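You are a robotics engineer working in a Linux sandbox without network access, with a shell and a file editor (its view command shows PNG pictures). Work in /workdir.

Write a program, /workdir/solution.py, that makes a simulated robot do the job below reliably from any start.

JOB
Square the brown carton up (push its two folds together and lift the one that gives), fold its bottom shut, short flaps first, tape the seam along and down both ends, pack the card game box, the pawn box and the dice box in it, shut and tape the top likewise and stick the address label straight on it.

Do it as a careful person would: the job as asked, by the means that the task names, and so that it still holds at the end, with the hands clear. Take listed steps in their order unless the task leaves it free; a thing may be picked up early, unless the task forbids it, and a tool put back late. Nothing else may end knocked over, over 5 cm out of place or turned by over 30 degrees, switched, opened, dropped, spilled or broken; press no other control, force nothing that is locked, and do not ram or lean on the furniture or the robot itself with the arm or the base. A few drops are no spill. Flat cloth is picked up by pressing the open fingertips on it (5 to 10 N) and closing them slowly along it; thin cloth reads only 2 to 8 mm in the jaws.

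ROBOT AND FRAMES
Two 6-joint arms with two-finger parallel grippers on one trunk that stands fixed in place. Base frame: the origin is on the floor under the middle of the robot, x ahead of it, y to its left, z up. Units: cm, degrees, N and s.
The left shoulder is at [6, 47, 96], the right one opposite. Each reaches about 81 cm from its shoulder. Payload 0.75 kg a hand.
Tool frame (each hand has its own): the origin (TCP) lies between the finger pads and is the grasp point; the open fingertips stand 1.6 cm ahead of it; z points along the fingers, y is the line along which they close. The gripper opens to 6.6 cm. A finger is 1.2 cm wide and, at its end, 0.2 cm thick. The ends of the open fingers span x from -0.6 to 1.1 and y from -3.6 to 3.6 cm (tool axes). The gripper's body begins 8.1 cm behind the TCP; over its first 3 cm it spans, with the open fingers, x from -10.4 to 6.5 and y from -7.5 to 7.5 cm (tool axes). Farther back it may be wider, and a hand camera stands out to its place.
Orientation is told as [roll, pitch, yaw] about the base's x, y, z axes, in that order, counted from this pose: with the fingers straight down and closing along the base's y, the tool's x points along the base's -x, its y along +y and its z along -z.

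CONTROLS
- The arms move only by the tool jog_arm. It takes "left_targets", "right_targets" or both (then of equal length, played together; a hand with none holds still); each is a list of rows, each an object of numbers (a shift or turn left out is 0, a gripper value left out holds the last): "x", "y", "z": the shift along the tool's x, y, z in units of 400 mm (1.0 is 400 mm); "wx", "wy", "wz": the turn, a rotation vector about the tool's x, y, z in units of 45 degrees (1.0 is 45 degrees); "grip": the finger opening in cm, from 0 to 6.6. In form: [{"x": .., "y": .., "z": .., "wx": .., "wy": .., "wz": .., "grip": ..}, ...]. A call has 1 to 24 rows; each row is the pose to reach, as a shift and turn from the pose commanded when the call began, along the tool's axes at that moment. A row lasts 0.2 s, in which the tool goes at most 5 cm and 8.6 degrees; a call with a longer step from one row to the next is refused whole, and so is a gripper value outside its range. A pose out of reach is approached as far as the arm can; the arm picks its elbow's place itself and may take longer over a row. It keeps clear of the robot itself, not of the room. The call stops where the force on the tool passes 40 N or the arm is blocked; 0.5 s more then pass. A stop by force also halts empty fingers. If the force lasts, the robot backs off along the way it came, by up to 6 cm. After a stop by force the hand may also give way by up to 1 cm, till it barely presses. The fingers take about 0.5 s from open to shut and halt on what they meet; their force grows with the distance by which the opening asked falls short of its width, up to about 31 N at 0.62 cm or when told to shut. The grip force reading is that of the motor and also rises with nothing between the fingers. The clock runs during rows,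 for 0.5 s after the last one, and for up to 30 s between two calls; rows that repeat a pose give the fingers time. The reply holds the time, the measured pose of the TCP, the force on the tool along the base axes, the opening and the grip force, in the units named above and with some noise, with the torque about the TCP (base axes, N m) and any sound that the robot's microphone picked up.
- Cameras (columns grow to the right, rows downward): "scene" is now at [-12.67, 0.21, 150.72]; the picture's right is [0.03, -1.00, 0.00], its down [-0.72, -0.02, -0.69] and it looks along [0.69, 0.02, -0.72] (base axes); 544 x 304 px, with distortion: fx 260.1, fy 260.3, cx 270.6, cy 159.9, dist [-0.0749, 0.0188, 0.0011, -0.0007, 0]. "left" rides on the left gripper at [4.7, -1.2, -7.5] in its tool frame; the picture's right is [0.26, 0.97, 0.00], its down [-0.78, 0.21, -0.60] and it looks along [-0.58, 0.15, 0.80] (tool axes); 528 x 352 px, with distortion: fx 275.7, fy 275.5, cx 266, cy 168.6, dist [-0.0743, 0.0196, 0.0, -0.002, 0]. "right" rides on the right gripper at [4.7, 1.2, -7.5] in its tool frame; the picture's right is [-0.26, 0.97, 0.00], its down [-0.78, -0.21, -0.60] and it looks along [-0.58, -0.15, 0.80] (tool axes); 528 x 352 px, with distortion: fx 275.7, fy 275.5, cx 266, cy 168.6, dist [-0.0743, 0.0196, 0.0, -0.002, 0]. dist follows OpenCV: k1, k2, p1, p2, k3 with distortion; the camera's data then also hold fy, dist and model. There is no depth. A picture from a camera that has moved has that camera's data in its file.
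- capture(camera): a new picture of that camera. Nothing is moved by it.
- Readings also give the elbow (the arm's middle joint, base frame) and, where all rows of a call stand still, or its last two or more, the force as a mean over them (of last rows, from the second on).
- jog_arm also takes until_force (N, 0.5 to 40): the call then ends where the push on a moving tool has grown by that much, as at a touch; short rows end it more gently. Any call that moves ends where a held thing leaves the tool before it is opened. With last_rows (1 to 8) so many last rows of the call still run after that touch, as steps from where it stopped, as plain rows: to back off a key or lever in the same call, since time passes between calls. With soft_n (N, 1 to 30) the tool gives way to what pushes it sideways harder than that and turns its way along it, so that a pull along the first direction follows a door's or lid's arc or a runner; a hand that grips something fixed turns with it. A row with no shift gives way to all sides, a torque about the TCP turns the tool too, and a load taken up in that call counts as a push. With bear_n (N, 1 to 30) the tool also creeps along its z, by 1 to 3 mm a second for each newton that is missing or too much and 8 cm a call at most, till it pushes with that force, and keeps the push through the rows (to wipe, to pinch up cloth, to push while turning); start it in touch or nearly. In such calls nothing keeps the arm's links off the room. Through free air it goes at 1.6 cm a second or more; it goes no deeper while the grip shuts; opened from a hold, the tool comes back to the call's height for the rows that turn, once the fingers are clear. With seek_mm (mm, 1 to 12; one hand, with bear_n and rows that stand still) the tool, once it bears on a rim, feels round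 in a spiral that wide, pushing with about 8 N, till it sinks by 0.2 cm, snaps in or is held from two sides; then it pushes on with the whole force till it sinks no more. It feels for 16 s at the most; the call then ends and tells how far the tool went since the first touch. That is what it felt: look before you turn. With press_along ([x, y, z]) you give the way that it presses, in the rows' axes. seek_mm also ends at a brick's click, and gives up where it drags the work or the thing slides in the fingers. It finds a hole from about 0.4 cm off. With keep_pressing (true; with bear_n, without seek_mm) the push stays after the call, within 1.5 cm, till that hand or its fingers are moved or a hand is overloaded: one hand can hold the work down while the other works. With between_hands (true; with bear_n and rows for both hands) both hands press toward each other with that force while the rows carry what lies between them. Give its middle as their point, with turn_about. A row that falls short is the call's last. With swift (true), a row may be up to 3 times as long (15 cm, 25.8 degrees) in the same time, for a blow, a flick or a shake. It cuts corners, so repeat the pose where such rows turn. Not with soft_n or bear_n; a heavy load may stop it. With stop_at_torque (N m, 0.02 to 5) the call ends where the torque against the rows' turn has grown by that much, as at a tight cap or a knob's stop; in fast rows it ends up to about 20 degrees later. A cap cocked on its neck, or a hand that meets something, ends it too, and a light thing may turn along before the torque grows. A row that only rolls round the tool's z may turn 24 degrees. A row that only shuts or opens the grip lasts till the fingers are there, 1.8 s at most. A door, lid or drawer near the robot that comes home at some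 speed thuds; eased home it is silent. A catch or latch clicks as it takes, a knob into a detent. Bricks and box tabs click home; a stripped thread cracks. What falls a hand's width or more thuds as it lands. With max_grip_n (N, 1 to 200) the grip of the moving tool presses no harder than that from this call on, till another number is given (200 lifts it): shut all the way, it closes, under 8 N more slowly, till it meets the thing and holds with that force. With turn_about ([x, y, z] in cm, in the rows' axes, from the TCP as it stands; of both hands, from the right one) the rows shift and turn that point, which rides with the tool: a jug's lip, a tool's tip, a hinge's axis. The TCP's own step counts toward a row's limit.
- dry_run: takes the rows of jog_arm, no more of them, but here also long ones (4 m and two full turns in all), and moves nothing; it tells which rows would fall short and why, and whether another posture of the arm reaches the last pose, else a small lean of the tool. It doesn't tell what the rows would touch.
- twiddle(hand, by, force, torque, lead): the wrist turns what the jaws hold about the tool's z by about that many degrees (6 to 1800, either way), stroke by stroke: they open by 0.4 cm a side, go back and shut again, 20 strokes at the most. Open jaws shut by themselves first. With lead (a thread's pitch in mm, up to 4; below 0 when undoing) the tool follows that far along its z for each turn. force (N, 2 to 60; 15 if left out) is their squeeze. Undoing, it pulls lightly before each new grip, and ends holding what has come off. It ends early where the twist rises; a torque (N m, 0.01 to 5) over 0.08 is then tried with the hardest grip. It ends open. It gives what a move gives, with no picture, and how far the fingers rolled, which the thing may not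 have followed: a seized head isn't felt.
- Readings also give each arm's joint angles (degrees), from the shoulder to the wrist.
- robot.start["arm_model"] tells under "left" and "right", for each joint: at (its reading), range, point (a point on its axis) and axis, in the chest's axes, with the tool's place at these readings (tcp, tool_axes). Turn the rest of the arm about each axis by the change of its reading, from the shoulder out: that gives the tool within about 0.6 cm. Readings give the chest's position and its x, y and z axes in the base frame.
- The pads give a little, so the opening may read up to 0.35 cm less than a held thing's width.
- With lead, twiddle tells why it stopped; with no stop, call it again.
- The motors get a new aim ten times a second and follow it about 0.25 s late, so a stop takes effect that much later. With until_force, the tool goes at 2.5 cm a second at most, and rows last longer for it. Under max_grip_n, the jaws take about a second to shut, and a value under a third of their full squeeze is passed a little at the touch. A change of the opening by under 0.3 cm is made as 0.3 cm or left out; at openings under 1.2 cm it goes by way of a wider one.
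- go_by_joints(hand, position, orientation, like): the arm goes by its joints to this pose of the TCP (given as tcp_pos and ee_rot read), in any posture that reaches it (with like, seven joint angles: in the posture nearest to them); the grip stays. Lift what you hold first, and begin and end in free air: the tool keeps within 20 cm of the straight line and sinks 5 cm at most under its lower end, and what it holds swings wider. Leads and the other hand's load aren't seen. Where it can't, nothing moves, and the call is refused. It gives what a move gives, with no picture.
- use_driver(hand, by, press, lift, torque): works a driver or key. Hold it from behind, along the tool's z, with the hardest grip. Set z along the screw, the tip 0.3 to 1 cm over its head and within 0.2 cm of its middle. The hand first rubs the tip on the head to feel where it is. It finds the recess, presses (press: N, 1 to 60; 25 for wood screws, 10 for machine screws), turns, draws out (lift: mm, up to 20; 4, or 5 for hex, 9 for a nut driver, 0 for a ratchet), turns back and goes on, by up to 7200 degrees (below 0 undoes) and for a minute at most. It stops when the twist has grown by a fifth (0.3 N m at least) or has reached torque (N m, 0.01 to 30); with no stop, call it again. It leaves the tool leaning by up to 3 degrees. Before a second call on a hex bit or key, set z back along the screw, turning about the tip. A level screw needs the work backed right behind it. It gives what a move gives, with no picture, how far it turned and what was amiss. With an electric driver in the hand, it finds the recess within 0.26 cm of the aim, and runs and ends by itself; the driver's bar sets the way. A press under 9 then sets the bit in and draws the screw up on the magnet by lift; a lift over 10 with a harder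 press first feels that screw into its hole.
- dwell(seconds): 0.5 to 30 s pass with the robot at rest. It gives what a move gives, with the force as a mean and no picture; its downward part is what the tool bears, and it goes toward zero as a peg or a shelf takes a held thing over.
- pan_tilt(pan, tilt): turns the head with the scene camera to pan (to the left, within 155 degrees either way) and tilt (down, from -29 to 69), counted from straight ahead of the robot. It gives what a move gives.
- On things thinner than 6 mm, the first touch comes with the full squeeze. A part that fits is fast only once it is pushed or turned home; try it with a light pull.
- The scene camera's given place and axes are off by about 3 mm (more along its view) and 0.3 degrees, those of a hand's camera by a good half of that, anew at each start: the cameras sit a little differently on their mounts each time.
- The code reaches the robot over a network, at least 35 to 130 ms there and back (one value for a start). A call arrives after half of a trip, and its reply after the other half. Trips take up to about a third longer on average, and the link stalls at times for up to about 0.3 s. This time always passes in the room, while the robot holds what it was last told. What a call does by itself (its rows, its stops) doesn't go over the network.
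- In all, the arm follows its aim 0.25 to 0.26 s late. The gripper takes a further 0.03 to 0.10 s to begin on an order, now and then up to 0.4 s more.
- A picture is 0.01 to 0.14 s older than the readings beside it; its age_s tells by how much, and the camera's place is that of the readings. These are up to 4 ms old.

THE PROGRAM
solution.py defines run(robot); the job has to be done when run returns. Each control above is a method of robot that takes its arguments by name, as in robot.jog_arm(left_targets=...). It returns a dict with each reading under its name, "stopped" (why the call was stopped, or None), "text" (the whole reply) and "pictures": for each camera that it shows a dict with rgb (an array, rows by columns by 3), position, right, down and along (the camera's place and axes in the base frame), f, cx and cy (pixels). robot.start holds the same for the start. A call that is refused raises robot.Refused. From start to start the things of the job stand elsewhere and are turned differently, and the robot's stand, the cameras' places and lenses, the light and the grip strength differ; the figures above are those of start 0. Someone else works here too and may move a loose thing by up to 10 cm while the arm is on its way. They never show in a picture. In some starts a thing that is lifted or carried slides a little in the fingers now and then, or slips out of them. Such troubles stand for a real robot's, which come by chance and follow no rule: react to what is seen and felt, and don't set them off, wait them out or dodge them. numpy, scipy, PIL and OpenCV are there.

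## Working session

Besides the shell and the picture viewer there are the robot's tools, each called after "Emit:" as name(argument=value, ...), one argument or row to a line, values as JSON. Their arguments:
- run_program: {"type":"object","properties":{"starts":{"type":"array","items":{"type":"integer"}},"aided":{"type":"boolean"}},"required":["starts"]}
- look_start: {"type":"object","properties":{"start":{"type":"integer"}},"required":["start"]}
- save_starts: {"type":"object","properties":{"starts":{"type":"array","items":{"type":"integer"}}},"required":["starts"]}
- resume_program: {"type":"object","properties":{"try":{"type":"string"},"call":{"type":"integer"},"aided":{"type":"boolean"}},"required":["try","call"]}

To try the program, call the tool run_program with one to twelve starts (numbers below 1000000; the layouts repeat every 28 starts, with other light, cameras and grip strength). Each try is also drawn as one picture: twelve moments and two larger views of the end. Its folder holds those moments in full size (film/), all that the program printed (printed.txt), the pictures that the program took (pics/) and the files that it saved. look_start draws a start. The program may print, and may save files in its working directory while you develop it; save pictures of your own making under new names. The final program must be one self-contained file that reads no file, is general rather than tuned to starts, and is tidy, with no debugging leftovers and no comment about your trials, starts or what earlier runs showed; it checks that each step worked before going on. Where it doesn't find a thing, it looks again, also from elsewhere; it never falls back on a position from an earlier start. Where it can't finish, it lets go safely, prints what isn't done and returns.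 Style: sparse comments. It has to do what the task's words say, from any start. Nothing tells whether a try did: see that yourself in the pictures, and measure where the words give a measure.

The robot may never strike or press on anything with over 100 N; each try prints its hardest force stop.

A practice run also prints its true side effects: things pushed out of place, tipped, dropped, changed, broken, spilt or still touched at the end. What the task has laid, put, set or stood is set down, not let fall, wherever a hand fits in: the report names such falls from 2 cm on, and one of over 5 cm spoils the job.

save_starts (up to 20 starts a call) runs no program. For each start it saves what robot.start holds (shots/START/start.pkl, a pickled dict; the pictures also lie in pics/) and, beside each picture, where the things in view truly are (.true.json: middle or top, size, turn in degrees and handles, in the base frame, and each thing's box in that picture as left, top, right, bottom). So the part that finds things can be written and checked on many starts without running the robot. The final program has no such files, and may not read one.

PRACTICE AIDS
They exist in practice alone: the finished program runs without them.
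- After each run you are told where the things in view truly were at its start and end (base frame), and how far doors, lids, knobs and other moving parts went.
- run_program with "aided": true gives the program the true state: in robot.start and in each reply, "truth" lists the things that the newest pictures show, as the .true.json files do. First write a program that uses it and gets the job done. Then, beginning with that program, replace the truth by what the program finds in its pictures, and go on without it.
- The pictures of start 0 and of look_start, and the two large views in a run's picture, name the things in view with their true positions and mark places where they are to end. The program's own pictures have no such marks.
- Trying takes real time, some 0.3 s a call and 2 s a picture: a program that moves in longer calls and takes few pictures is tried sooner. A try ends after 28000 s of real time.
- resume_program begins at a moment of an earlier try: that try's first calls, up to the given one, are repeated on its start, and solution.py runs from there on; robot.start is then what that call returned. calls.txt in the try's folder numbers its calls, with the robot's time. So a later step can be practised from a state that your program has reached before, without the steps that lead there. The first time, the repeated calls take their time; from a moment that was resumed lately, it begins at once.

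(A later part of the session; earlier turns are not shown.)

View /workdir/tmp/m.png

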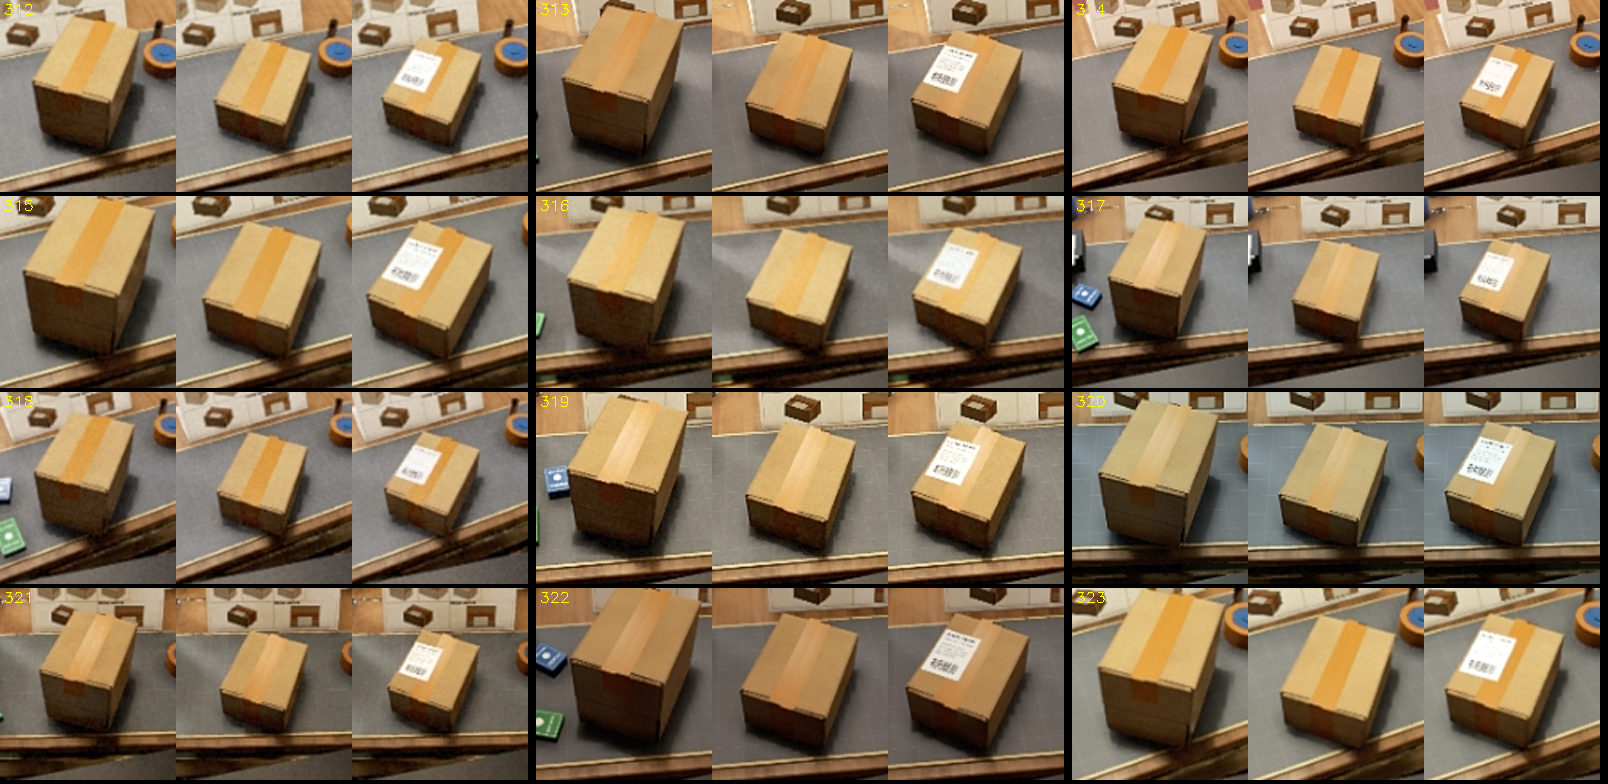

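Emit:
run_program(
  starts=[324,325,326,327,328,329,330,331,332,333,334,335],
)

```text
start 324: the program ran to its end; ended at 1073 s after 594 calls; force stops 0; side effects: none; picture: runs/118_start324/film.png
truly, at the start (base frame, cm): brown carton middle [46.7, -4.0, 76.1], turned -85.0 degrees; card game box middle [30.7, 20.8, 77.0], turned -25.0 degrees; brown carton inside top [42.3, -4.4, 84.2], turned -85.0 degrees; pawn box middle [44.1, 22.4, 77.4], turned -165.0 degrees; dice box middle [35.4, 32.2, 76.7], turned 123.0 degrees; address label middle [55.2, 24.3, 83.4], turned -85.0 degrees; brown carton left bottom flap middle [37.7, -1.8, 76.7], turned to 0.0 degrees (shut 90.0, open 0.0); brown carton front bottom flap middle [37.6, -4.9, 76.1], turned to 0.0 degrees (shut 90.0, open 0.0); brown carton left wall middle [46.4, -1.0, 76.7], turned to 2.0 degrees (shut 90.0, open 0.0); brown carton back bottom flap middle [39.0, -20.8, 77.0], turned to 0.0 degrees (shut 90.0, open 0.0); packing board middle [49.4, -11.8, 75.4], turned -85.0 degrees; brown carton back wall middle [48.1, -20.0, 77.0], turned to 178.0 degrees (shut 90.0, open 0.0); brown carton left top flap middle [55.1, -0.3, 76.7], turned to 0.0 degrees (shut 90.0, open 0.0); brown carton front top flap middle [55.8, -3.2, 76.1], turned to 0.0 degrees (shut 90.0, open 0.0); brown carton back top flap middle [57.2, -19.2, 77.0], turned to 0.0 degrees (shut 90.0, open 0.0); label feeder middle [57.8, 24.5, 79.6], turned -85.0 degrees
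truly, at the end (base frame, cm): brown carton middle [38.7, -19.7, 81.1], turned 146.0 degrees; address label middle [45.5, -9.7, 86.4], turned -124.0 degrees; blue tape gun middle [52.4, -43.3, 78.8], turned 17.0 degrees
truly, parts that move: brown carton left bottom flap turns from 90 (shut) to 0 (open) degrees: 0 at the start, 0 to 158 on the way, 89.8 at the end; brown carton front bottom flap turns from 90 (shut) to 0 (open) degrees: 0 at the start, 0 to 90.4 on the way, 90.1 at the end; brown carton left wall turns from 90 (shut) to 0 (open) degrees: 2 at the start, 2 to 135 on the way, 92.1 at the end; brown carton back bottom flap turns from 90 (shut) to 0 (open) degrees: 0 at the start, -2.5 to 90.5 on the way, 90.1 at the end; brown carton back wall turns from 90 (shut) to 0 (open) degrees: 178 at the start, 45 to 178 on the way, 87.9 at the end; brown carton left top flap turns from 90 (shut) to 0 (open) degrees: 0 at the start, 0 to 155.1 on the way, 94.1 at the end; brown carton front top flap turns from 90 (shut) to 0 (open) degrees: 0 at the start, -4.7 to 90.4 on the way, 90.3 at the end; brown carton back top flap turns from 90 (shut) to 0 (open) degrees: 0 at the start, -2.4 to 90.4 on the way, 90.4 at the end
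the pawn box has moved; trying again
The carton is packed, taped and labelled.

start 325: the program ran to its end; ended at 989 s after 555 calls; force stops 0; side effects: none; picture: runs/118_start325/film.png
truly, at the start (base frame, cm): brown carton middle [44.6, -8.8, 76.1], turned -84.0 degrees; card game box middle [34.2, 7.5, 77.0], turned 129.0 degrees; brown carton inside top [40.1, -9.3, 84.2], turned -84.0 degrees; pawn box middle [44.9, 8.9, 77.4], turned -167.0 degrees; dice box middle [28.9, 18.2, 76.9], turned 44.0 degrees; address label middle [52.7, 19.7, 83.4], turned -84.0 degrees; label feeder middle [55.3, 19.9, 79.6], turned -84.0 degrees; brown carton left bottom flap middle [35.6, -6.7, 76.7], turned to 0.0 degrees (shut 90.0, open 0.0); brown carton front bottom flap middle [35.5, -9.7, 76.1], turned to 0.0 degrees (shut 90.0, open 0.0); brown carton back bottom flap middle [37.1, -25.6, 77.0], turned to 0.0 degrees (shut 90.0, open 0.0); brown carton left wall middle [44.3, -5.8, 76.7], turned to 2.0 degrees (shut 90.0, open 0.0); brown carton left top flap middle [53.0, -4.9, 76.7], turned to 0.0 degrees (shut 90.0, open 0.0); brown carton back wall middle [46.2, -24.7, 77.0], turned to 178.0 degrees (shut 90.0, open 0.0); packing board middle [47.4, -16.6, 75.4], turned -84.0 degrees; brown carton front top flap middle [53.6, -7.9, 76.1], turned to 0.0 degrees (shut 90.0, open 0.0); brown carton back top flap middle [55.3, -23.8, 77.0], turned to 0.0 degrees (shut 90.0, open 0.0)
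truly, at the end (base frame, cm): brown carton middle [38.1, -19.3, 81.1], turned 147.0 degrees; address label middle [44.8, -9.1, 86.4], turned -122.0 degrees; blue tape gun middle [50.4, -48.1, 78.8], turned 17.0 degrees; brown carton front top flap middle [40.3, -15.8, 86.2], turned to 90.3 degrees (shut 90.0, open 0.0)
truly, parts that move: brown carton left bottom flap turns from 90 (shut) to 0 (open) degrees: 0 at the start, 0 to 156.5 on the way, 89.7 at the end; brown carton front bottom flap turns from 90 (shut) to 0 (open) degrees: 0 at the start, 0 to 90.4 on the way, 90 at the end; brown carton back bottom flap turns from 90 (shut) to 0 (open) degrees: 0 at the start, -2.4 to 90.4 on the way, 90 at the end; brown carton left wall turns from 90 (shut) to 0 (open) degrees: 2 at the start, 2 to 135 on the way, 92.1 at the end; brown carton left top flap turns from 90 (shut) to 0 (open) degrees: 0 at the start, 0 to 154.7 on the way, 93.8 at the end; brown carton back wall turns from 90 (shut) to 0 (open) degrees: 178 at the start, 45 to 178 on the way, 87.9 at the end; brown carton front top flap turns from 90 (shut) to 0 (open) degrees: 0 at the start, -4.5 to 90.4 on the way, 90.3 at the end; brown carton back top flap turns from 90 (shut) to 0 (open) degrees: 0 at the start, -2 to 90.4 on the way, 90.3 at the end
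The carton is packed, taped and labelled.

start 326: the program ran to its end; ended at 1008 s after 558 calls; force stops 0; side effects: none; picture: runs/118_start326/film.png
truly, at the start (base frame, cm): card game box middle [42.5, 4.5, 77.0], turned -122.0 degrees; brown carton inside top [45.3, -15.1, 84.2], turned -98.0 degrees; pawn box middle [53.1, 19.2, 77.4], turned 13.0 degrees; dice box middle [40.4, 19.2, 76.9], turned -101.0 degrees; address label middle [64.5, 9.9, 83.4], turned -98.0 degrees; brown carton back bottom flap middle [38.4, -30.2, 77.0], turned to 0.0 degrees (shut 90.0, open 0.0); brown carton front bottom flap middle [40.7, -14.4, 76.1], turned to 0.0 degrees (shut 90.0, open 0.0); brown carton left bottom flap middle [41.5, -11.5, 76.7], turned to 0.0 degrees (shut 90.0, open 0.0); brown carton back wall middle [47.4, -31.5, 77.0], turned to 178.0 degrees (shut 90.0, open 0.0); packing board middle [50.5, -23.9, 75.4], turned -98.0 degrees; brown carton left wall middle [50.1, -12.7, 76.7], turned to 2.0 degrees (shut 90.0, open 0.0); brown carton back top flap middle [56.4, -32.8, 77.0], turned to 0.0 degrees (shut 90.0, open 0.0); brown carton front top flap middle [58.7, -17.0, 76.1], turned to 0.0 degrees (shut 90.0, open 0.0); brown carton left top flap middle [58.8, -14.0, 76.7], turned to 0.0 degrees (shut 90.0, open 0.0); blue tape gun middle [45.4, -55.1, 78.8], turned 2.0 degrees; label feeder middle [67.1, 9.6, 79.6], turned -98.0 degrees
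truly, at the end (base frame, cm): brown carton middle [37.9, -20.4, 81.1], turned 146.0 degrees; address label middle [44.6, -10.6, 86.4], turned -122.0 degrees; blue tape gun middle [46.6, -55.1, 78.8], turned 5.0 degrees; brown carton front top flap middle [40.2, -17.0, 86.2], turned to 90.3 degrees (shut 90.0, open 0.0)
truly, parts that move: brown carton back bottom flap turns from 90 (shut) to 0 (open) degrees: 0 at the start, -2.6 to 90.3 on the way, 90 at the end; brown carton front bottom flap turns from 90 (shut) to 0 (open) degrees: 0 at the start, -1.6 to 90.4 on the way, 90 at the end; brown carton left bottom flap turns from 90 (shut) to 0 (open) degrees: 0 at the start, 0 to 168.3 on the way, 89.7 at the end; brown carton back wall turns from 90 (shut) to 0 (open) degrees: 178 at the start, 45 to 178 on the way, 88 at the end; brown carton left wall turns from 90 (shut) to 0 (open) degrees: 2 at the start, 2 to 135 on the way, 92 at the end; brown carton back top flap turns from 90 (shut) to 0 (open) degrees: 0 at the start, -2.4 to 90.4 on the way, 90.4 at the end; brown carton front top flap turns from 90 (shut) to 0 (open) degrees: 0 at the start, -4 to 90.5 on the way, 90.3 at the end; brown carton left top flap turns from 90 (shut) to 0 (open) degrees: 0 at the start, 0 to 157.6 on the way, 95.7 at the end
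The carton is packed, taped and labelled.

start 327: the program ran to its end; ended at 971 s after 594 calls; force stops 0; side effects: none; picture: runs/118_start327/film.png
truly, at the start (base frame, cm): brown carton middle [48.1, -0.5, 76.1], turned -91.0 degrees; card game box middle [37.9, 17.2, 77.0], turned -88.0 degrees; brown carton inside top [43.6, -0.4, 84.2], turned -91.0 degrees; pawn box middle [49.5, 28.3, 77.4], turned -63.0 degrees; dice box middle [35.3, 30.3, 76.9], turned 22.0 degrees; address label middle [59.6, 26.7, 83.4], turned -91.0 degrees; brown carton front bottom flap middle [38.9, -0.3, 76.1], turned to 0.0 degrees (shut 90.0, open 0.0); brown carton left bottom flap middle [39.4, 2.7, 76.7], turned to 0.0 degrees (shut 90.0, open 0.0); brown carton back bottom flap middle [38.6, -16.3, 77.0], turned to 0.0 degrees (shut 90.0, open 0.0); brown carton left wall middle [48.1, 2.5, 76.7], turned to 2.0 degrees (shut 90.0, open 0.0); packing board middle [49.9, -8.6, 75.4], turned -91.0 degrees; brown carton back wall middle [47.7, -16.5, 77.0], turned to 178.0 degrees (shut 90.0, open 0.0); brown carton left top flap middle [56.9, 2.3, 76.7], turned to 0.0 degrees (shut 90.0, open 0.0); brown carton front top flap middle [57.2, -0.7, 76.1], turned to 0.0 degrees (shut 90.0, open 0.0); brown carton back top flap middle [56.9, -16.7, 77.0], turned to 0.0 degrees (shut 90.0, open 0.0); label feeder middle [62.2, 26.7, 79.6], turned -91.0 degrees
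truly, at the end (base frame, cm): brown carton middle [39.7, -19.5, 81.1], turned 146.0 degrees; address label middle [46.6, -9.6, 86.4], turned -123.0 degrees; blue tape gun middle [50.3, -40.2, 78.8], turned 4.0 degrees
truly, parts that move: brown carton front bottom flap turns from 90 (shut) to 0 (open) degrees: 0 at the start, 0 to 90.4 on the way, 90 at the end; brown carton left bottom flap turns from 90 (shut) to 0 (open) degrees: 0 at the start, 0 to 158.1 on the way, 89.8 at the end; brown carton back bottom flap turns from 90 (shut) to 0 (open) degrees: 0 at the start, -2.3 to 90.4 on the way, 90.1 at the end; brown carton left wall turns from 90 (shut) to 0 (open) degrees: 2 at the start, 2 to 135 on the way, 92 at the end; brown carton back wall turns from 90 (shut) to 0 (open) degrees: 178 at the start, 45 to 178 on the way, 88 at the end; brown carton left top flap turns from 90 (shut) to 0 (open) degrees: 0 at the start, 0 to 156.7 on the way, 95.1 at the end; brown carton front top flap turns from 90 (shut) to 0 (open) degrees: 0 at the start, -4.7 to 90.4 on the way, 90.3 at the end; brown carton back top flap turns from 90 (shut) to 0 (open) degrees: 0 at the start, -2.4 to 90.4 on the way, 90.4 at the end
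The carton is packed, taped and labelled.

start 328: the program ran to its end; ended at 1054 s after 598 calls; force stops 1, the hardest at 46 N; side effects: none; picture: runs/118_start328/film.png
truly, at the start (base frame, cm): brown carton middle [42.4, -11.9, 76.1], turned -91.0 degrees; card game box middle [33.2, 4.9, 77.0], turned 79.0 degrees; brown carton inside top [38.0, -11.8, 84.2], turned -91.0 degrees; pawn box middle [44.9, 19.5, 77.4], turned 17.0 degrees; dice box middle [33.2, 13.9, 76.9], turned -122.0 degrees; address label middle [54.0, 15.3, 83.4], turned -91.0 degrees; brown carton front bottom flap middle [33.3, -11.7, 76.1], turned to 0.0 degrees (shut 90.0, open 0.0); brown carton left bottom flap middle [33.7, -8.7, 76.7], turned to 0.0 degrees (shut 90.0, open 0.0); brown carton back bottom flap middle [33.0, -27.7, 77.0], turned to 0.0 degrees (shut 90.0, open 0.0); label feeder middle [56.6, 15.3, 79.6], turned -91.0 degrees; brown carton left wall middle [42.5, -8.9, 76.7], turned to 2.0 degrees (shut 90.0, open 0.0); brown carton back wall middle [42.1, -27.9, 77.0], turned to 178.0 degrees (shut 90.0, open 0.0); packing board middle [44.3, -20.0, 75.4], turned -91.0 degrees; brown carton left top flap middle [51.2, -9.1, 76.7], turned to 0.0 degrees (shut 90.0, open 0.0); brown carton front top flap middle [51.6, -12.1, 76.1], turned to 0.0 degrees (shut 90.0, open 0.0); brown carton back top flap middle [51.2, -28.1, 77.0], turned to 0.0 degrees (shut 90.0, open 0.0)
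truly, at the end (base frame, cm): brown carton middle [37.8, -20.5, 81.1], turned 148.0 degrees; address label middle [44.5, -10.5, 86.4], turned -121.0 degrees; blue tape gun middle [43.7, -51.8, 78.8], turned 7.0 degrees; brown carton front top flap middle [40.0, -17.0, 86.2], turned to 90.3 degrees (shut 90.0, open 0.0)
truly, parts that move: brown carton front bottom flap turns from 90 (shut) to 0 (open) degrees: 0 at the start, 0 to 90.4 on the way, 90.1 at the end; brown carton left bottom flap turns from 90 (shut) to 0 (open) degrees: 0 at the start, 0 to 159.3 on the way, 89.9 at the end; brown carton back bottom flap turns from 90 (shut) to 0 (open) degrees: 0 at the start, -2.5 to 90.5 on the way, 90.1 at the end; brown carton left wall turns from 90 (shut) to 0 (open) degrees: 2 at the start, 2 to 135 on the way, 92.1 at the end; brown carton back wall turns from 90 (shut) to 0 (open) degrees: 178 at the start, 45 to 178 on the way, 87.9 at the end; brown carton left top flap turns from 90 (shut) to 0 (open) degrees: 0 at the start, 0 to 155.8 on the way, 94.5 at the end; brown carton front top flap turns from 90 (shut) to 0 (open) degrees: 0 at the start, -4.3 to 90.4 on the way, 90.3 at the end; brown carton back top flap turns from 90 (shut) to 0 (open) degrees: 0 at the start, -1.6 to 90.4 on the way, 90.4 at the end
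the carton has come up flat; trying again
the fold slipped off the fingers; trying again
the pawn box has moved; trying again
The carton is packed, taped and labelled.

start 329: the program ran to its end; ended at 965 s after 547 calls; force stops 0; side effects: none; picture: runs/118_start329/film.png
truly, at the start (base frame, cm): card game box middle [33.6, -0.2, 77.0], turned -147.0 degrees; brown carton inside top [40.8, -17.5, 84.2], turned -91.0 degrees; pawn box middle [47.5, 6.5, 77.4], turned -8.0 degrees; dice box middle [31.3, 9.9, 76.9], turned -162.0 degrees; address label middle [56.7, 9.7, 83.4], turned -91.0 degrees; brown carton left bottom flap middle [36.5, -14.4, 76.7], turned to 0.0 degrees (shut 90.0, open 0.0); brown carton front bottom flap middle [36.1, -17.4, 76.1], turned to 0.0 degrees (shut 90.0, open 0.0); brown carton left wall middle [45.3, -14.6, 76.7], turned to 2.0 degrees (shut 90.0, open 0.0); brown carton back bottom flap middle [35.8, -33.4, 77.0], turned to 0.0 degrees (shut 90.0, open 0.0); packing board middle [47.1, -25.6, 75.4], turned -91.0 degrees; brown carton back wall middle [44.9, -33.5, 77.0], turned to 178.0 degrees (shut 90.0, open 0.0); brown carton left top flap middle [54.0, -14.7, 76.7], turned to 0.0 degrees (shut 90.0, open 0.0); brown carton front top flap middle [54.3, -17.7, 76.1], turned to 0.0 degrees (shut 90.0, open 0.0); brown carton back top flap middle [54.0, -33.7, 77.0], turned to 0.0 degrees (shut 90.0, open 0.0); label feeder middle [59.3, 9.7, 79.6], turned -91.0 degrees
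truly, at the end (base frame, cm): brown carton middle [37.9, -19.6, 81.1], turned 146.0 degrees; address label middle [44.9, -9.5, 86.4], turned -123.0 degrees; blue tape gun middle [46.4, -57.2, 78.8], turned 10.0 degrees
truly, parts that move: brown carton left bottom flap turns from 90 (shut) to 0 (open) degrees: 0 at the start, 0 to 158.8 on the way, 89.7 at the end; brown carton front bottom flap turns from 90 (shut) to 0 (open) degrees: 0 at the start, 0 to 90.4 on the way, 90 at the end; brown carton left wall turns from 90 (shut) to 0 (open) degrees: 2 at the start, 2 to 135 on the way, 92.1 at the end; brown carton back bottom flap turns from 90 (shut) to 0 (open) degrees: 0 at the start, -2.4 to 90.5 on the way, 90.1 at the end; brown carton back wall turns from 90 (shut) to 0 (open) degrees: 178 at the start, 45 to 178 on the way, 87.9 at the end; brown carton left top flap turns from 90 (shut) to 0 (open) degrees: 0 at the start, 0 to 158.5 on the way, 96.2 at the end; brown carton front top flap turns from 90 (shut) to 0 (open) degrees: 0 at the start, -4.6 to 90.5 on the way, 90.3 at the end; brown carton back top flap turns from 90 (shut) to 0 (open) degrees: 0 at the start, -1.7 to 90.5 on the way, 90.4 at the end
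The carton is packed, taped and labelled.

start 330: the program ran to its end; ended at 1013 s after 556 calls; force stops 0; side effects: none; picture: runs/118_start330/film.png
truly, at the start (base frame, cm): brown carton middle [45.3, -20.7, 76.1], turned -95.0 degrees; card game box middle [35.1, -1.1, 77.0], turned -75.0 degrees; brown carton inside top [40.8, -20.3, 84.2], turned -95.0 degrees; pawn box middle [49.9, 12.8, 77.4], turned -98.0 degrees; dice box middle [36.8, 7.5, 76.9], turned -173.0 degrees; address label middle [58.8, 5.6, 83.4], turned -95.0 degrees; brown carton back wall middle [43.8, -36.7, 77.0], turned to 178.0 degrees (shut 90.0, open 0.0); brown carton back bottom flap middle [34.7, -35.8, 77.0], turned to 0.0 degrees (shut 90.0, open 0.0); packing board middle [46.5, -28.9, 75.4], turned -95.0 degrees; brown carton left wall middle [45.5, -17.7, 76.7], turned to 2.0 degrees (shut 90.0, open 0.0); brown carton front bottom flap middle [36.2, -19.9, 76.1], turned to 0.0 degrees (shut 90.0, open 0.0); brown carton left bottom flap middle [36.8, -16.9, 76.7], turned to 0.0 degrees (shut 90.0, open 0.0); brown carton back top flap middle [52.9, -37.5, 77.0], turned to 0.0 degrees (shut 90.0, open 0.0); brown carton front top flap middle [54.3, -21.6, 76.1], turned to 0.0 degrees (shut 90.0, open 0.0); brown carton left top flap middle [54.2, -18.6, 76.7], turned to 0.0 degrees (shut 90.0, open 0.0); blue tape gun middle [43.0, -60.3, 78.8], turned 5.0 degrees
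truly, at the end (base frame, cm): brown carton middle [38.6, -19.9, 81.1], turned 147.0 degrees; address label middle [45.5, -9.8, 86.4], turned -122.0 degrees; blue tape gun middle [43.8, -60.2, 78.8], turned 3.0 degrees
truly, parts that move: brown carton back wall turns from 90 (shut) to 0 (open) degrees: 178 at the start, 45 to 178 on the way, 88.5 at the end; brown carton back bottom flap turns from 90 (shut) to 0 (open) degrees: 0 at the start, -2.4 to 90.5 on the way, 90.1 at the end; brown carton left wall turns from 90 (shut) to 0 (open) degrees: 2 at the start, 2 to 135 on the way, 91.5 at the end; brown carton front bottom flap turns from 90 (shut) to 0 (open) degrees: 0 at the start, -16.4 to 90.5 on the way, 90.1 at the end; brown carton left bottom flap turns from 90 (shut) to 0 (open) degrees: 0 at the start, 0 to 157.2 on the way, 89.8 at the end; brown carton back top flap turns from 90 (shut) to 0 (open) degrees: 0 at the start, -2.3 to 90.5 on the way, 90.5 at the end; brown carton front top flap turns from 90 (shut) to 0 (open) degrees: 0 at the start, -4.8 to 90.5 on the way, 90.4 at the end; brown carton left top flap turns from 90 (shut) to 0 (open) degrees: 0 at the start, 0 to 157.4 on the way, 95.6 at the end
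the carton has moved; trying again
The carton is packed, taped and labelled.

start 331: the program ran to its end; ended at 419 s after 222 calls; force stops 0; side effects: none; picture: runs/118_start331/film.png
truly, at the start (base frame, cm): card game box middle [34.5, -2.3, 77.0], turned 79.0 degrees; brown carton inside top [40.7, -18.3, 84.2], turned -94.0 degrees; pawn box middle [44.4, -0.3, 77.4], turned -12.0 degrees; dice box middle [33.1, 14.9, 76.9], turned -70.0 degrees; address label middle [57.9, 8.2, 83.4], turned -94.0 degrees; brown carton back wall middle [44.1, -34.5, 77.0], turned to 178.0 degrees (shut 90.0, open 0.0); packing board middle [46.6, -26.7, 75.4], turned -94.0 degrees; brown carton back bottom flap middle [35.0, -33.9, 77.0], turned to 0.0 degrees (shut 90.0, open 0.0); brown carton left wall middle [45.3, -15.6, 76.7], turned to 2.0 degrees (shut 90.0, open 0.0); brown carton front bottom flap middle [36.0, -18.0, 76.1], turned to 0.0 degrees (shut 90.0, open 0.0); brown carton left bottom flap middle [36.6, -15.0, 76.7], turned to 0.0 degrees (shut 90.0, open 0.0); brown carton back top flap middle [53.2, -35.1, 77.0], turned to 0.0 degrees (shut 90.0, open 0.0); brown carton front top flap middle [54.3, -19.2, 76.1], turned to 0.0 degrees (shut 90.0, open 0.0); brown carton left top flap middle [54.1, -16.1, 76.7], turned to 0.0 degrees (shut 90.0, open 0.0); blue tape gun middle [44.0, -58.2, 78.8], turned 6.0 degrees; carton leaflet middle [76.8, -37.2, 88.3], turned -96.0 degrees
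truly, at the end (base frame, cm): brown carton middle [44.8, -14.3, 89.0], turned 147.0 degrees; card game box middle [34.5, -2.3, 77.0], turned 79.0 degrees; brown carton inside top [40.4, -21.2, 93.5], turned 147.0 degrees; pawn box middle [44.6, 0.4, 77.4], turned -12.0 degrees; dice box middle [33.1, 14.9, 76.9], turned -70.0 degrees; address label middle [57.9, 8.2, 83.4], turned -94.0 degrees; brown carton back bottom flap middle [38.1, -25.6, 96.5], turned to 53.4 degrees (shut 90.0, open 0.0); brown carton back wall middle [36.4, -28.3, 89.0], turned to 88.5 degrees (shut 90.0, open 0.0); brown carton left bottom flap middle [46.6, -25.3, 93.3], turned to 96.3 degrees (shut 90.0, open 0.0); brown carton back top flap middle [36.4, -28.3, 79.9], turned to 1.5 degrees (shut 90.0, open 0.0); brown carton right bottom flap middle [34.7, -17.4, 93.3], turned to 95.9 degrees (shut 90.0, open 0.0); blue tape gun middle [54.3, -41.5, 80.7], turned -152.0 degrees; brown carton left wall middle [50.0, -27.4, 89.0], turned to 91.5 degrees (shut 90.0, open 0.0); brown carton front bottom flap middle [43.1, -17.1, 96.5], turned to 53.4 degrees (shut 90.0, open 0.0); brown carton right wall middle [31.2, -15.3, 89.0], turned to 91.5 degrees (shut 90.0, open 0.0)
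truly, parts that move: brown carton back wall turns from 90 (shut) to 0 (open) degrees: 178 at the start, 45 to 178 on the way, 88.5 at the end; brown carton back bottom flap turns from 90 (shut) to 0 (open) degrees: 0 at the start, -2.5 to 90.5 on the way, 53.4 at the end; brown carton left wall turns from 90 (shut) to 0 (open) degrees: 2 at the start, 2 to 135 on the way, 91.5 at the end; brown carton front bottom flap turns from 90 (shut) to 0 (open) degrees: 0 at the start, 0 to 90.5 on the way, 53.4 at the end; brown carton left bottom flap turns from 90 (shut) to 0 (open) degrees: 0 at the start, 0 to 158.8 on the way, 96.3 at the end; brown carton back top flap turns from 90 (shut) to 0 (open) degrees: 0 at the start, -1 to 3.6 on the way, 1.5 at the end; brown carton front top flap turns from 90 (shut) to 0 (open) degrees: 0 at the start, -1.3 to 3.9 on the way, 0.7 at the end; brown carton left top flap turns from 90 (shut) to 0 (open) degrees: 0 at the start, 0 to 0 on the way, 0 at the end
the tape gun slipped out of the fingers; trying again
the tape gun was not found; trying again
the tape gun was not found; trying again
Stopped: the tape gun was not found. Not done: shutting and taping its bottom, turning it over, packing the card game box, packing the pawn box, packing the dice box, shutting and taping its top, sticking the label on.

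start 332: the program ran to its end; ended at 1028 s after 607 calls; force stops 0; side effects: none; picture: runs/118_start332/film.png
truly, at the start (base frame, cm): brown carton middle [45.1, -1.0, 76.1], turned -85.0 degrees; card game box middle [32.4, 18.8, 77.0], turned 33.0 degrees; brown carton inside top [40.7, -1.4, 84.2], turned -85.0 degrees; pawn box middle [41.2, 29.6, 77.4], turned 29.0 degrees; dice box middle [31.0, 30.4, 76.9], turned -106.0 degrees; address label middle [53.7, 27.4, 83.4], turned -85.0 degrees; brown carton left bottom flap middle [36.1, 1.3, 76.7], turned to 0.0 degrees (shut 90.0, open 0.0); brown carton front bottom flap middle [36.0, -1.8, 76.1], turned to 0.0 degrees (shut 90.0, open 0.0); brown carton left wall middle [44.9, 2.0, 76.7], turned to 2.0 degrees (shut 90.0, open 0.0); brown carton back bottom flap middle [37.4, -17.7, 77.0], turned to 0.0 degrees (shut 90.0, open 0.0); packing board middle [47.8, -8.8, 75.4], turned -85.0 degrees; label feeder middle [56.3, 27.6, 79.6], turned -85.0 degrees; brown carton back wall middle [46.5, -16.9, 77.0], turned to 178.0 degrees (shut 90.0, open 0.0); brown carton left top flap middle [53.6, 2.8, 76.7], turned to 0.0 degrees (shut 90.0, open 0.0); brown carton front top flap middle [54.2, -0.2, 76.1], turned to 0.0 degrees (shut 90.0, open 0.0); brown carton back top flap middle [55.6, -16.1, 77.0], turned to 0.0 degrees (shut 90.0, open 0.0)
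truly, at the end (base frame, cm): brown carton middle [37.8, -20.0, 81.1], turned 147.0 degrees; address label middle [44.6, -9.9, 86.4], turned -123.0 degrees; blue tape gun middle [51.4, -39.9, 78.8], turned 15.0 degrees
truly, parts that move: brown carton left bottom flap turns from 90 (shut) to 0 (open) degrees: 0 at the start, 0 to 159.6 on the way, 89.8 at the end; brown carton front bottom flap turns from 90 (shut) to 0 (open) degrees: 0 at the start, 0 to 90.4 on the way, 90 at the end; brown carton left wall turns from 90 (shut) to 0 (open) degrees: 2 at the start, 2 to 135 on the way, 92.1 at the end; brown carton back bottom flap turns from 90 (shut) to 0 (open) degrees: 0 at the start, -2.5 to 90.5 on the way, 90.1 at the end; brown carton back wall turns from 90 (shut) to 0 (open) degrees: 178 at the start, 45 to 178 on the way, 87.9 at the end; brown carton left top flap turns from 90 (shut) to 0 (open) degrees: 0 at the start, 0 to 153.5 on the way, 93.1 at the end; brown carton front top flap turns from 90 (shut) to 0 (open) degrees: 0 at the start, -4.4 to 90.4 on the way, 90.3 at the end; brown carton back top flap turns from 90 (shut) to 0 (open) degrees: 0 at the start, -2.3 to 90.4 on the way, 90.4 at the end
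the pawn box slipped out of the fingers; trying again
The carton is packed, taped and labelled.

start 333: the program ran to its end; ended at 1054 s after 588 calls; force stops 0; side effects: none; picture: runs/118_start333/film.png
truly, at the start (base frame, cm): brown carton middle [46.3, -4.4, 76.1], turned -88.0 degrees; card game box middle [36.4, 12.6, 77.0], turned -21.0 degrees; brown carton inside top [41.9, -4.6, 84.2], turned -88.0 degrees; pawn box middle [45.1, 30.1, 77.4], turned 59.0 degrees; dice box middle [36.0, 29.0, 76.9], turned -60.0 degrees; address label middle [56.3, 23.5, 83.4], turned -88.0 degrees; brown carton front bottom flap middle [37.2, -4.7, 76.1], turned to 0.0 degrees (shut 90.0, open 0.0); brown carton left bottom flap middle [37.5, -1.7, 76.7], turned to 0.0 degrees (shut 90.0, open 0.0); brown carton back bottom flap middle [37.7, -20.7, 77.0], turned to 0.0 degrees (shut 90.0, open 0.0); brown carton left wall middle [46.2, -1.4, 76.7], turned to 2.0 degrees (shut 90.0, open 0.0); brown carton back wall middle [46.9, -20.4, 77.0], turned to 178.0 degrees (shut 90.0, open 0.0); packing board middle [48.6, -12.3, 75.4], turned -88.0 degrees; label feeder middle [58.9, 23.6, 79.6], turned -88.0 degrees; brown carton left top flap middle [54.9, -1.1, 76.7], turned to 0.0 degrees (shut 90.0, open 0.0); brown carton front top flap middle [55.4, -4.1, 76.1], turned to 0.0 degrees (shut 90.0, open 0.0); brown carton back top flap middle [56.0, -20.1, 77.0], turned to 0.0 degrees (shut 90.0, open 0.0)
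truly, at the end (base frame, cm): brown carton middle [37.8, -20.4, 81.1], turned 147.0 degrees; address label middle [44.6, -10.5, 86.4], turned -122.0 degrees; blue tape gun middle [49.6, -43.8, 78.8], turned 14.0 degrees
truly, parts that move: brown carton front bottom flap turns from 90 (shut) to 0 (open) degrees: 0 at the start, 0 to 90.4 on the way, 90.1 at the end; brown carton left bottom flap turns from 90 (shut) to 0 (open) degrees: 0 at the start, 0 to 157.5 on the way, 89.8 at the end; brown carton back bottom flap turns from 90 (shut) to 0 (open) degrees: 0 at the start, -2.5 to 90.5 on the way, 90.1 at the end; brown carton left wall turns from 90 (shut) to 0 (open) degrees: 2 at the start, 2 to 135 on the way, 92.1 at the end; brown carton back wall turns from 90 (shut) to 0 (open) degrees: 178 at the start, 45 to 178 on the way, 87.9 at the end; brown carton left top flap turns from 90 (shut) to 0 (open) degrees: 0 at the start, 0 to 156.3 on the way, 94.9 at the end; brown carton front top flap turns from 90 (shut) to 0 (open) degrees: 0 at the start, -4.7 to 90.4 on the way, 90.3 at the end; brown carton back top flap turns from 90 (shut) to 0 (open) degrees: 0 at the start, -2.3 to 90.4 on the way, 90.4 at the end
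the pawn box has moved; trying again
The carton is packed, taped and labelled.

start 334: the program ran to its end; ended at 983 s after 556 calls; force stops 0; side effects: none; picture: runs/118_start334/film.png
truly, at the start (base frame, cm): card game box middle [41.7, 6.3, 77.0], turned -52.0 degrees; brown carton inside top [45.1, -18.0, 84.2], turned -95.0 degrees; pawn box middle [52.4, 4.0, 77.4], turned -69.0 degrees; dice box middle [41.6, 16.6, 76.9], turned 115.0 degrees; address label middle [62.8, 8.1, 83.4], turned -95.0 degrees; brown carton left bottom flap middle [41.1, -14.6, 76.7], turned to 0.0 degrees (shut 90.0, open 0.0); brown carton front bottom flap middle [40.4, -17.6, 76.1], turned to 0.0 degrees (shut 90.0, open 0.0); brown carton back bottom flap middle [39.0, -33.5, 77.0], turned to 0.0 degrees (shut 90.0, open 0.0); brown carton left wall middle [49.8, -15.4, 76.7], turned to 2.0 degrees (shut 90.0, open 0.0); brown carton back wall middle [48.1, -34.3, 77.0], turned to 178.0 degrees (shut 90.0, open 0.0); packing board middle [50.8, -26.5, 75.4], turned -95.0 degrees; brown carton left top flap middle [58.5, -16.1, 76.7], turned to 0.0 degrees (shut 90.0, open 0.0); brown carton front top flap middle [58.6, -19.2, 76.1], turned to 0.0 degrees (shut 90.0, open 0.0); brown carton back top flap middle [57.2, -35.1, 77.0], turned to 0.0 degrees (shut 90.0, open 0.0)
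truly, at the end (base frame, cm): brown carton middle [39.0, -19.6, 81.1], turned 146.0 degrees; address label middle [45.7, -9.7, 86.4], turned -124.0 degrees; blue tape gun middle [48.0, -58.0, 78.8], turned 5.0 degrees
truly, parts that move: brown carton left bottom flap turns from 90 (shut) to 0 (open) degrees: 0 at the start, 0 to 158.8 on the way, 89.7 at the end; brown carton front bottom flap turns from 90 (shut) to 0 (open) degrees: 0 at the start, 0 to 90.5 on the way, 90 at the end; brown carton back bottom flap turns from 90 (shut) to 0 (open) degrees: 0 at the start, -2.5 to 90.5 on the way, 90 at the end; brown carton left wall turns from 90 (shut) to 0 (open) degrees: 2 at the start, 2 to 135 on the way, 92.1 at the end; brown carton back wall turns from 90 (shut) to 0 (open) degrees: 178 at the start, 45 to 178 on the way, 87.9 at the end; brown carton left top flap turns from 90 (shut) to 0 (open) degrees: 0 at the start, 0 to 154.8 on the way, 93.9 at the end; brown carton front top flap turns from 90 (shut) to 0 (open) degrees: 0 at the start, -4.5 to 90.4 on the way, 90.3 at the end; brown carton back top flap turns from 90 (shut) to 0 (open) degrees: 0 at the start, -2.1 to 90.4 on the way, 90.3 at the end
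the card game box has moved; trying again
The carton is packed, taped and labelled.

start 335: the program ran to its end; ended at 1063 s after 589 calls; force stops 0; side effects: none; picture: runs/118_start335/film.png
truly, at the start (base frame, cm): brown carton middle [41.9, 3.0, 76.1], turned -86.0 degrees; card game box middle [28.7, 24.1, 77.0], turned 118.0 degrees; brown carton inside top [37.5, 2.6, 84.2], turned -86.0 degrees; pawn box middle [41.3, 19.4, 77.4], turned -79.0 degrees; dice box middle [27.8, 33.9, 76.9], turned -31.0 degrees; address label middle [49.8, 30.6, 83.4], turned -82.0 degrees; brown carton left bottom flap middle [33.0, 5.3, 76.7], turned to 0.0 degrees (shut 90.0, open 0.0); brown carton front bottom flap middle [32.8, 2.3, 76.1], turned to 0.0 degrees (shut 90.0, open 0.0); brown carton left wall middle [41.7, 6.0, 76.7], turned to 2.0 degrees (shut 90.0, open 0.0); brown carton back bottom flap middle [34.0, -13.7, 77.0], turned to 0.0 degrees (shut 90.0, open 0.0); packing board middle [45.7, -5.8, 75.4], turned -82.0 degrees; brown carton back wall middle [43.1, -13.0, 77.0], turned to 178.0 degrees (shut 90.0, open 0.0); brown carton left top flap middle [50.4, 6.6, 76.7], turned to 0.0 degrees (shut 90.0, open 0.0); brown carton front top flap middle [51.0, 3.7, 76.1], turned to 0.0 degrees (shut 90.0, open 0.0); brown carton back top flap middle [52.2, -12.3, 77.0], turned to 0.0 degrees (shut 90.0, open 0.0); label feeder middle [52.4, 31.0, 79.6], turned -82.0 degrees
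truly, at the end (base frame, cm): brown carton middle [38.0, -19.3, 81.2], turned 146.0 degrees; address label middle [45.0, -9.4, 86.4], turned -123.0 degrees; blue tape gun middle [50.0, -36.8, 78.8], turned 23.0 degrees
truly, parts that move: brown carton left bottom flap turns from 90 (shut) to 0 (open) degrees: 0 at the start, 0 to 158.5 on the way, 89.8 at the end; brown carton front bottom flap turns from 90 (shut) to 0 (open) degrees: 0 at the start, 0 to 90.4 on the way, 90 at the end; brown carton left wall turns from 90 (shut) to 0 (open) degrees: 2 at the start, 2 to 135 on the way, 92.1 at the end; brown carton back bottom flap turns from 90 (shut) to 0 (open) degrees: 0 at the start, -2.4 to 90.5 on the way, 90 at the end; brown carton back wall turns from 90 (shut) to 0 (open) degrees: 178 at the start, 45 to 178 on the way, 87.9 at the end; brown carton left top flap turns from 90 (shut) to 0 (open) degrees: 0 at the start, 0 to 156.7 on the way, 95.1 at the end; brown carton front top flap turns from 90 (shut) to 0 (open) degrees: 0 at the start, -6.1 to 90.5 on the way, 90.3 at the end; brown carton back top flap turns from 90 (shut) to 0 (open) degrees: 0 at the start, -2.3 to 90.4 on the way, 90.4 at the end
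the dice box has moved; trying again
The carton is packed, taped and labelled.
```

```bash
cd /workdir; cut -c1-150 runs/118_start331/calls.txt | sed -n 128,175p | awk '{printf "%s|",$0}'; echo; grep -v "jog_arm$\|capture$\|joints$\|dwell$" runs/118_start328/calls.txt | cut -c1-200 | head; ls runs/118_start331/pics/*.png | xargs -n1 basename | sed 's/.png//; s/_scene/s/; s/_right/R/; s/_left/L/' | tail -28 | tr '\n' ' '
```

```text
128 266.3 s jog_arm|129 268.4 s jog_arm|130 268.4 s capture|131 271.4 s jog_arm|132 274.2 s jog_arm|133 275.4 s jog_arm|134 279.0 s jog_arm|135 281.3 s go_by_joints|136 282.1 s jog_arm|137 283.8 s go_by_joints|138 284.6 s jog_arm|139 284.6 s capture|140 290.6 s jog_arm|141 295.1 s jog_arm|142 295.2 s capture|143 297.4 s jog_arm|144 298.4 s jog_arm|145 299.2 s jog_arm|146 299.9 s jog_arm|147 300.9 s jog_arm|148 302.1 s jog_arm|149 303.3 s jog_arm|150 303.4 s capture|151 305.2 s jog_arm|152 307.0 s jog_arm|153 308.6 s jog_arm|154 310.8 s jog_arm|155 310.8 s capture|156 311.7 s capture|157 312.0 s capture|158 313.7 s jog_arm|159 313.8 s capture|160 316.3 s jog_arm|161 316.3 s capture|162 319.3 s jog_arm|163 320.9 s jog_arm|164 324.1 s jog_arm|165 328.1 s jog_arm|166 329.3 s jog_arm|167 329.4 s capture|168 335.4 s jog_arm|169 339.8 s jog_arm|170 339.9 s capture|171 341.9 s jog_arm|172 343.0 s jog_arm|173 343.8 s jog_arm|174 344.6 s jog_arm|175 345.6 s jog_arm|
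5 7.0 s pan_tilt
137s 139R 142R 152R 162s 165s 173s 178s 179s 180s 182R 184R 191s 194s 202s 207s 208s 209s 211R 213R 219s 222s 230s 235s 236s 237s 239R 241R 
```

View /workdir/runs/118_start331/film.png

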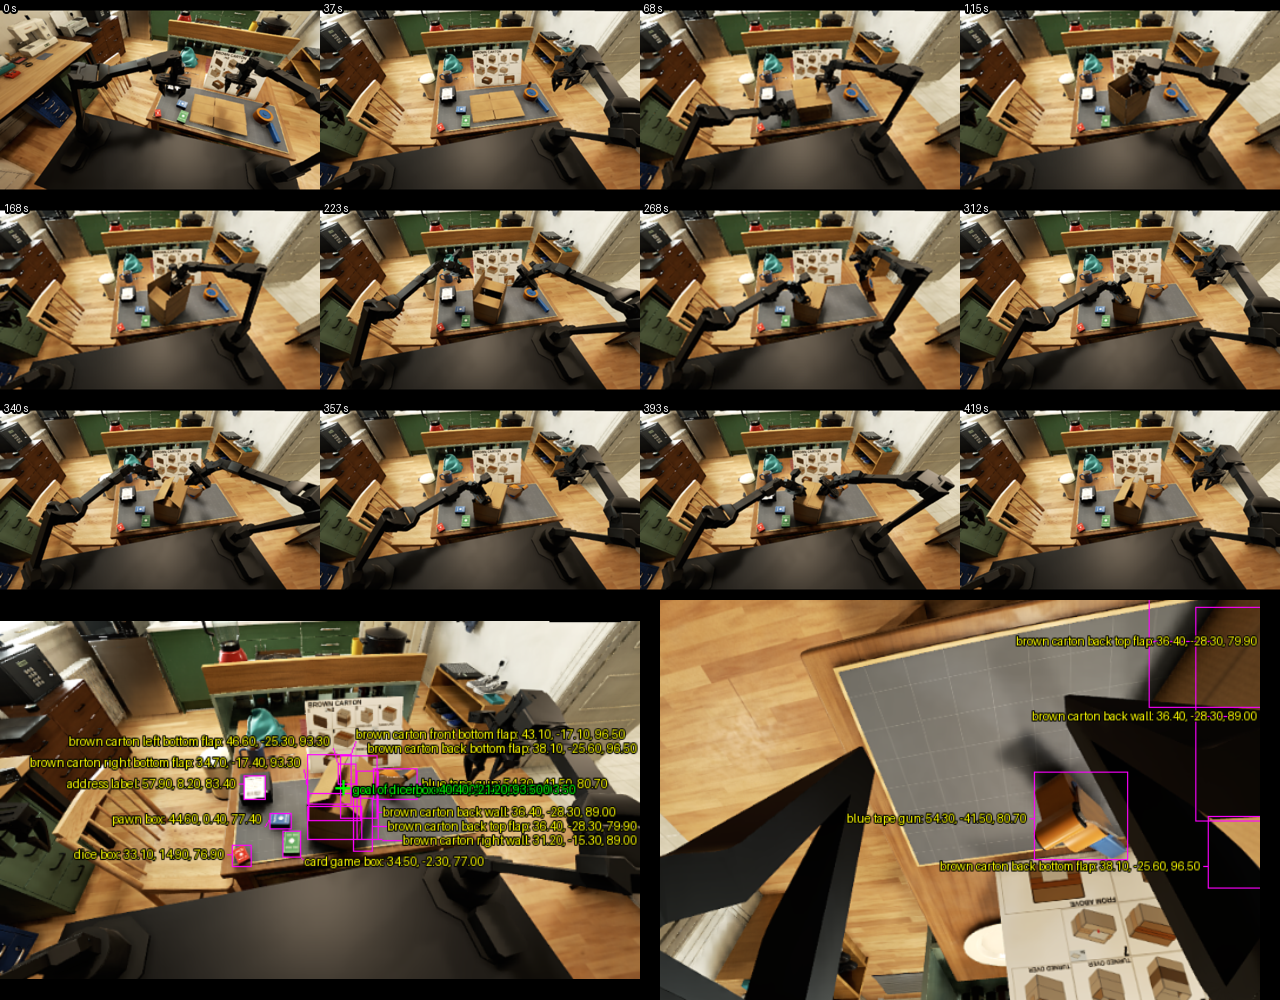

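```bash
cd /workdir && python3 - <<'E'
import cv2,numpy as np
d='runs/118_start331/pics/'
a=cv2.resize(cv2.imread(d+'162_scene.png')[80:198,220:396],(528,352),interpolation=cv2.INTER_CUBIC)
cv2.imwrite('tmp/m.png',np.hstack([a,cv2.imread(d+'182_right.png'),cv2.imread(d+'152_right.png')]))
E
```

```text
(no output)
```

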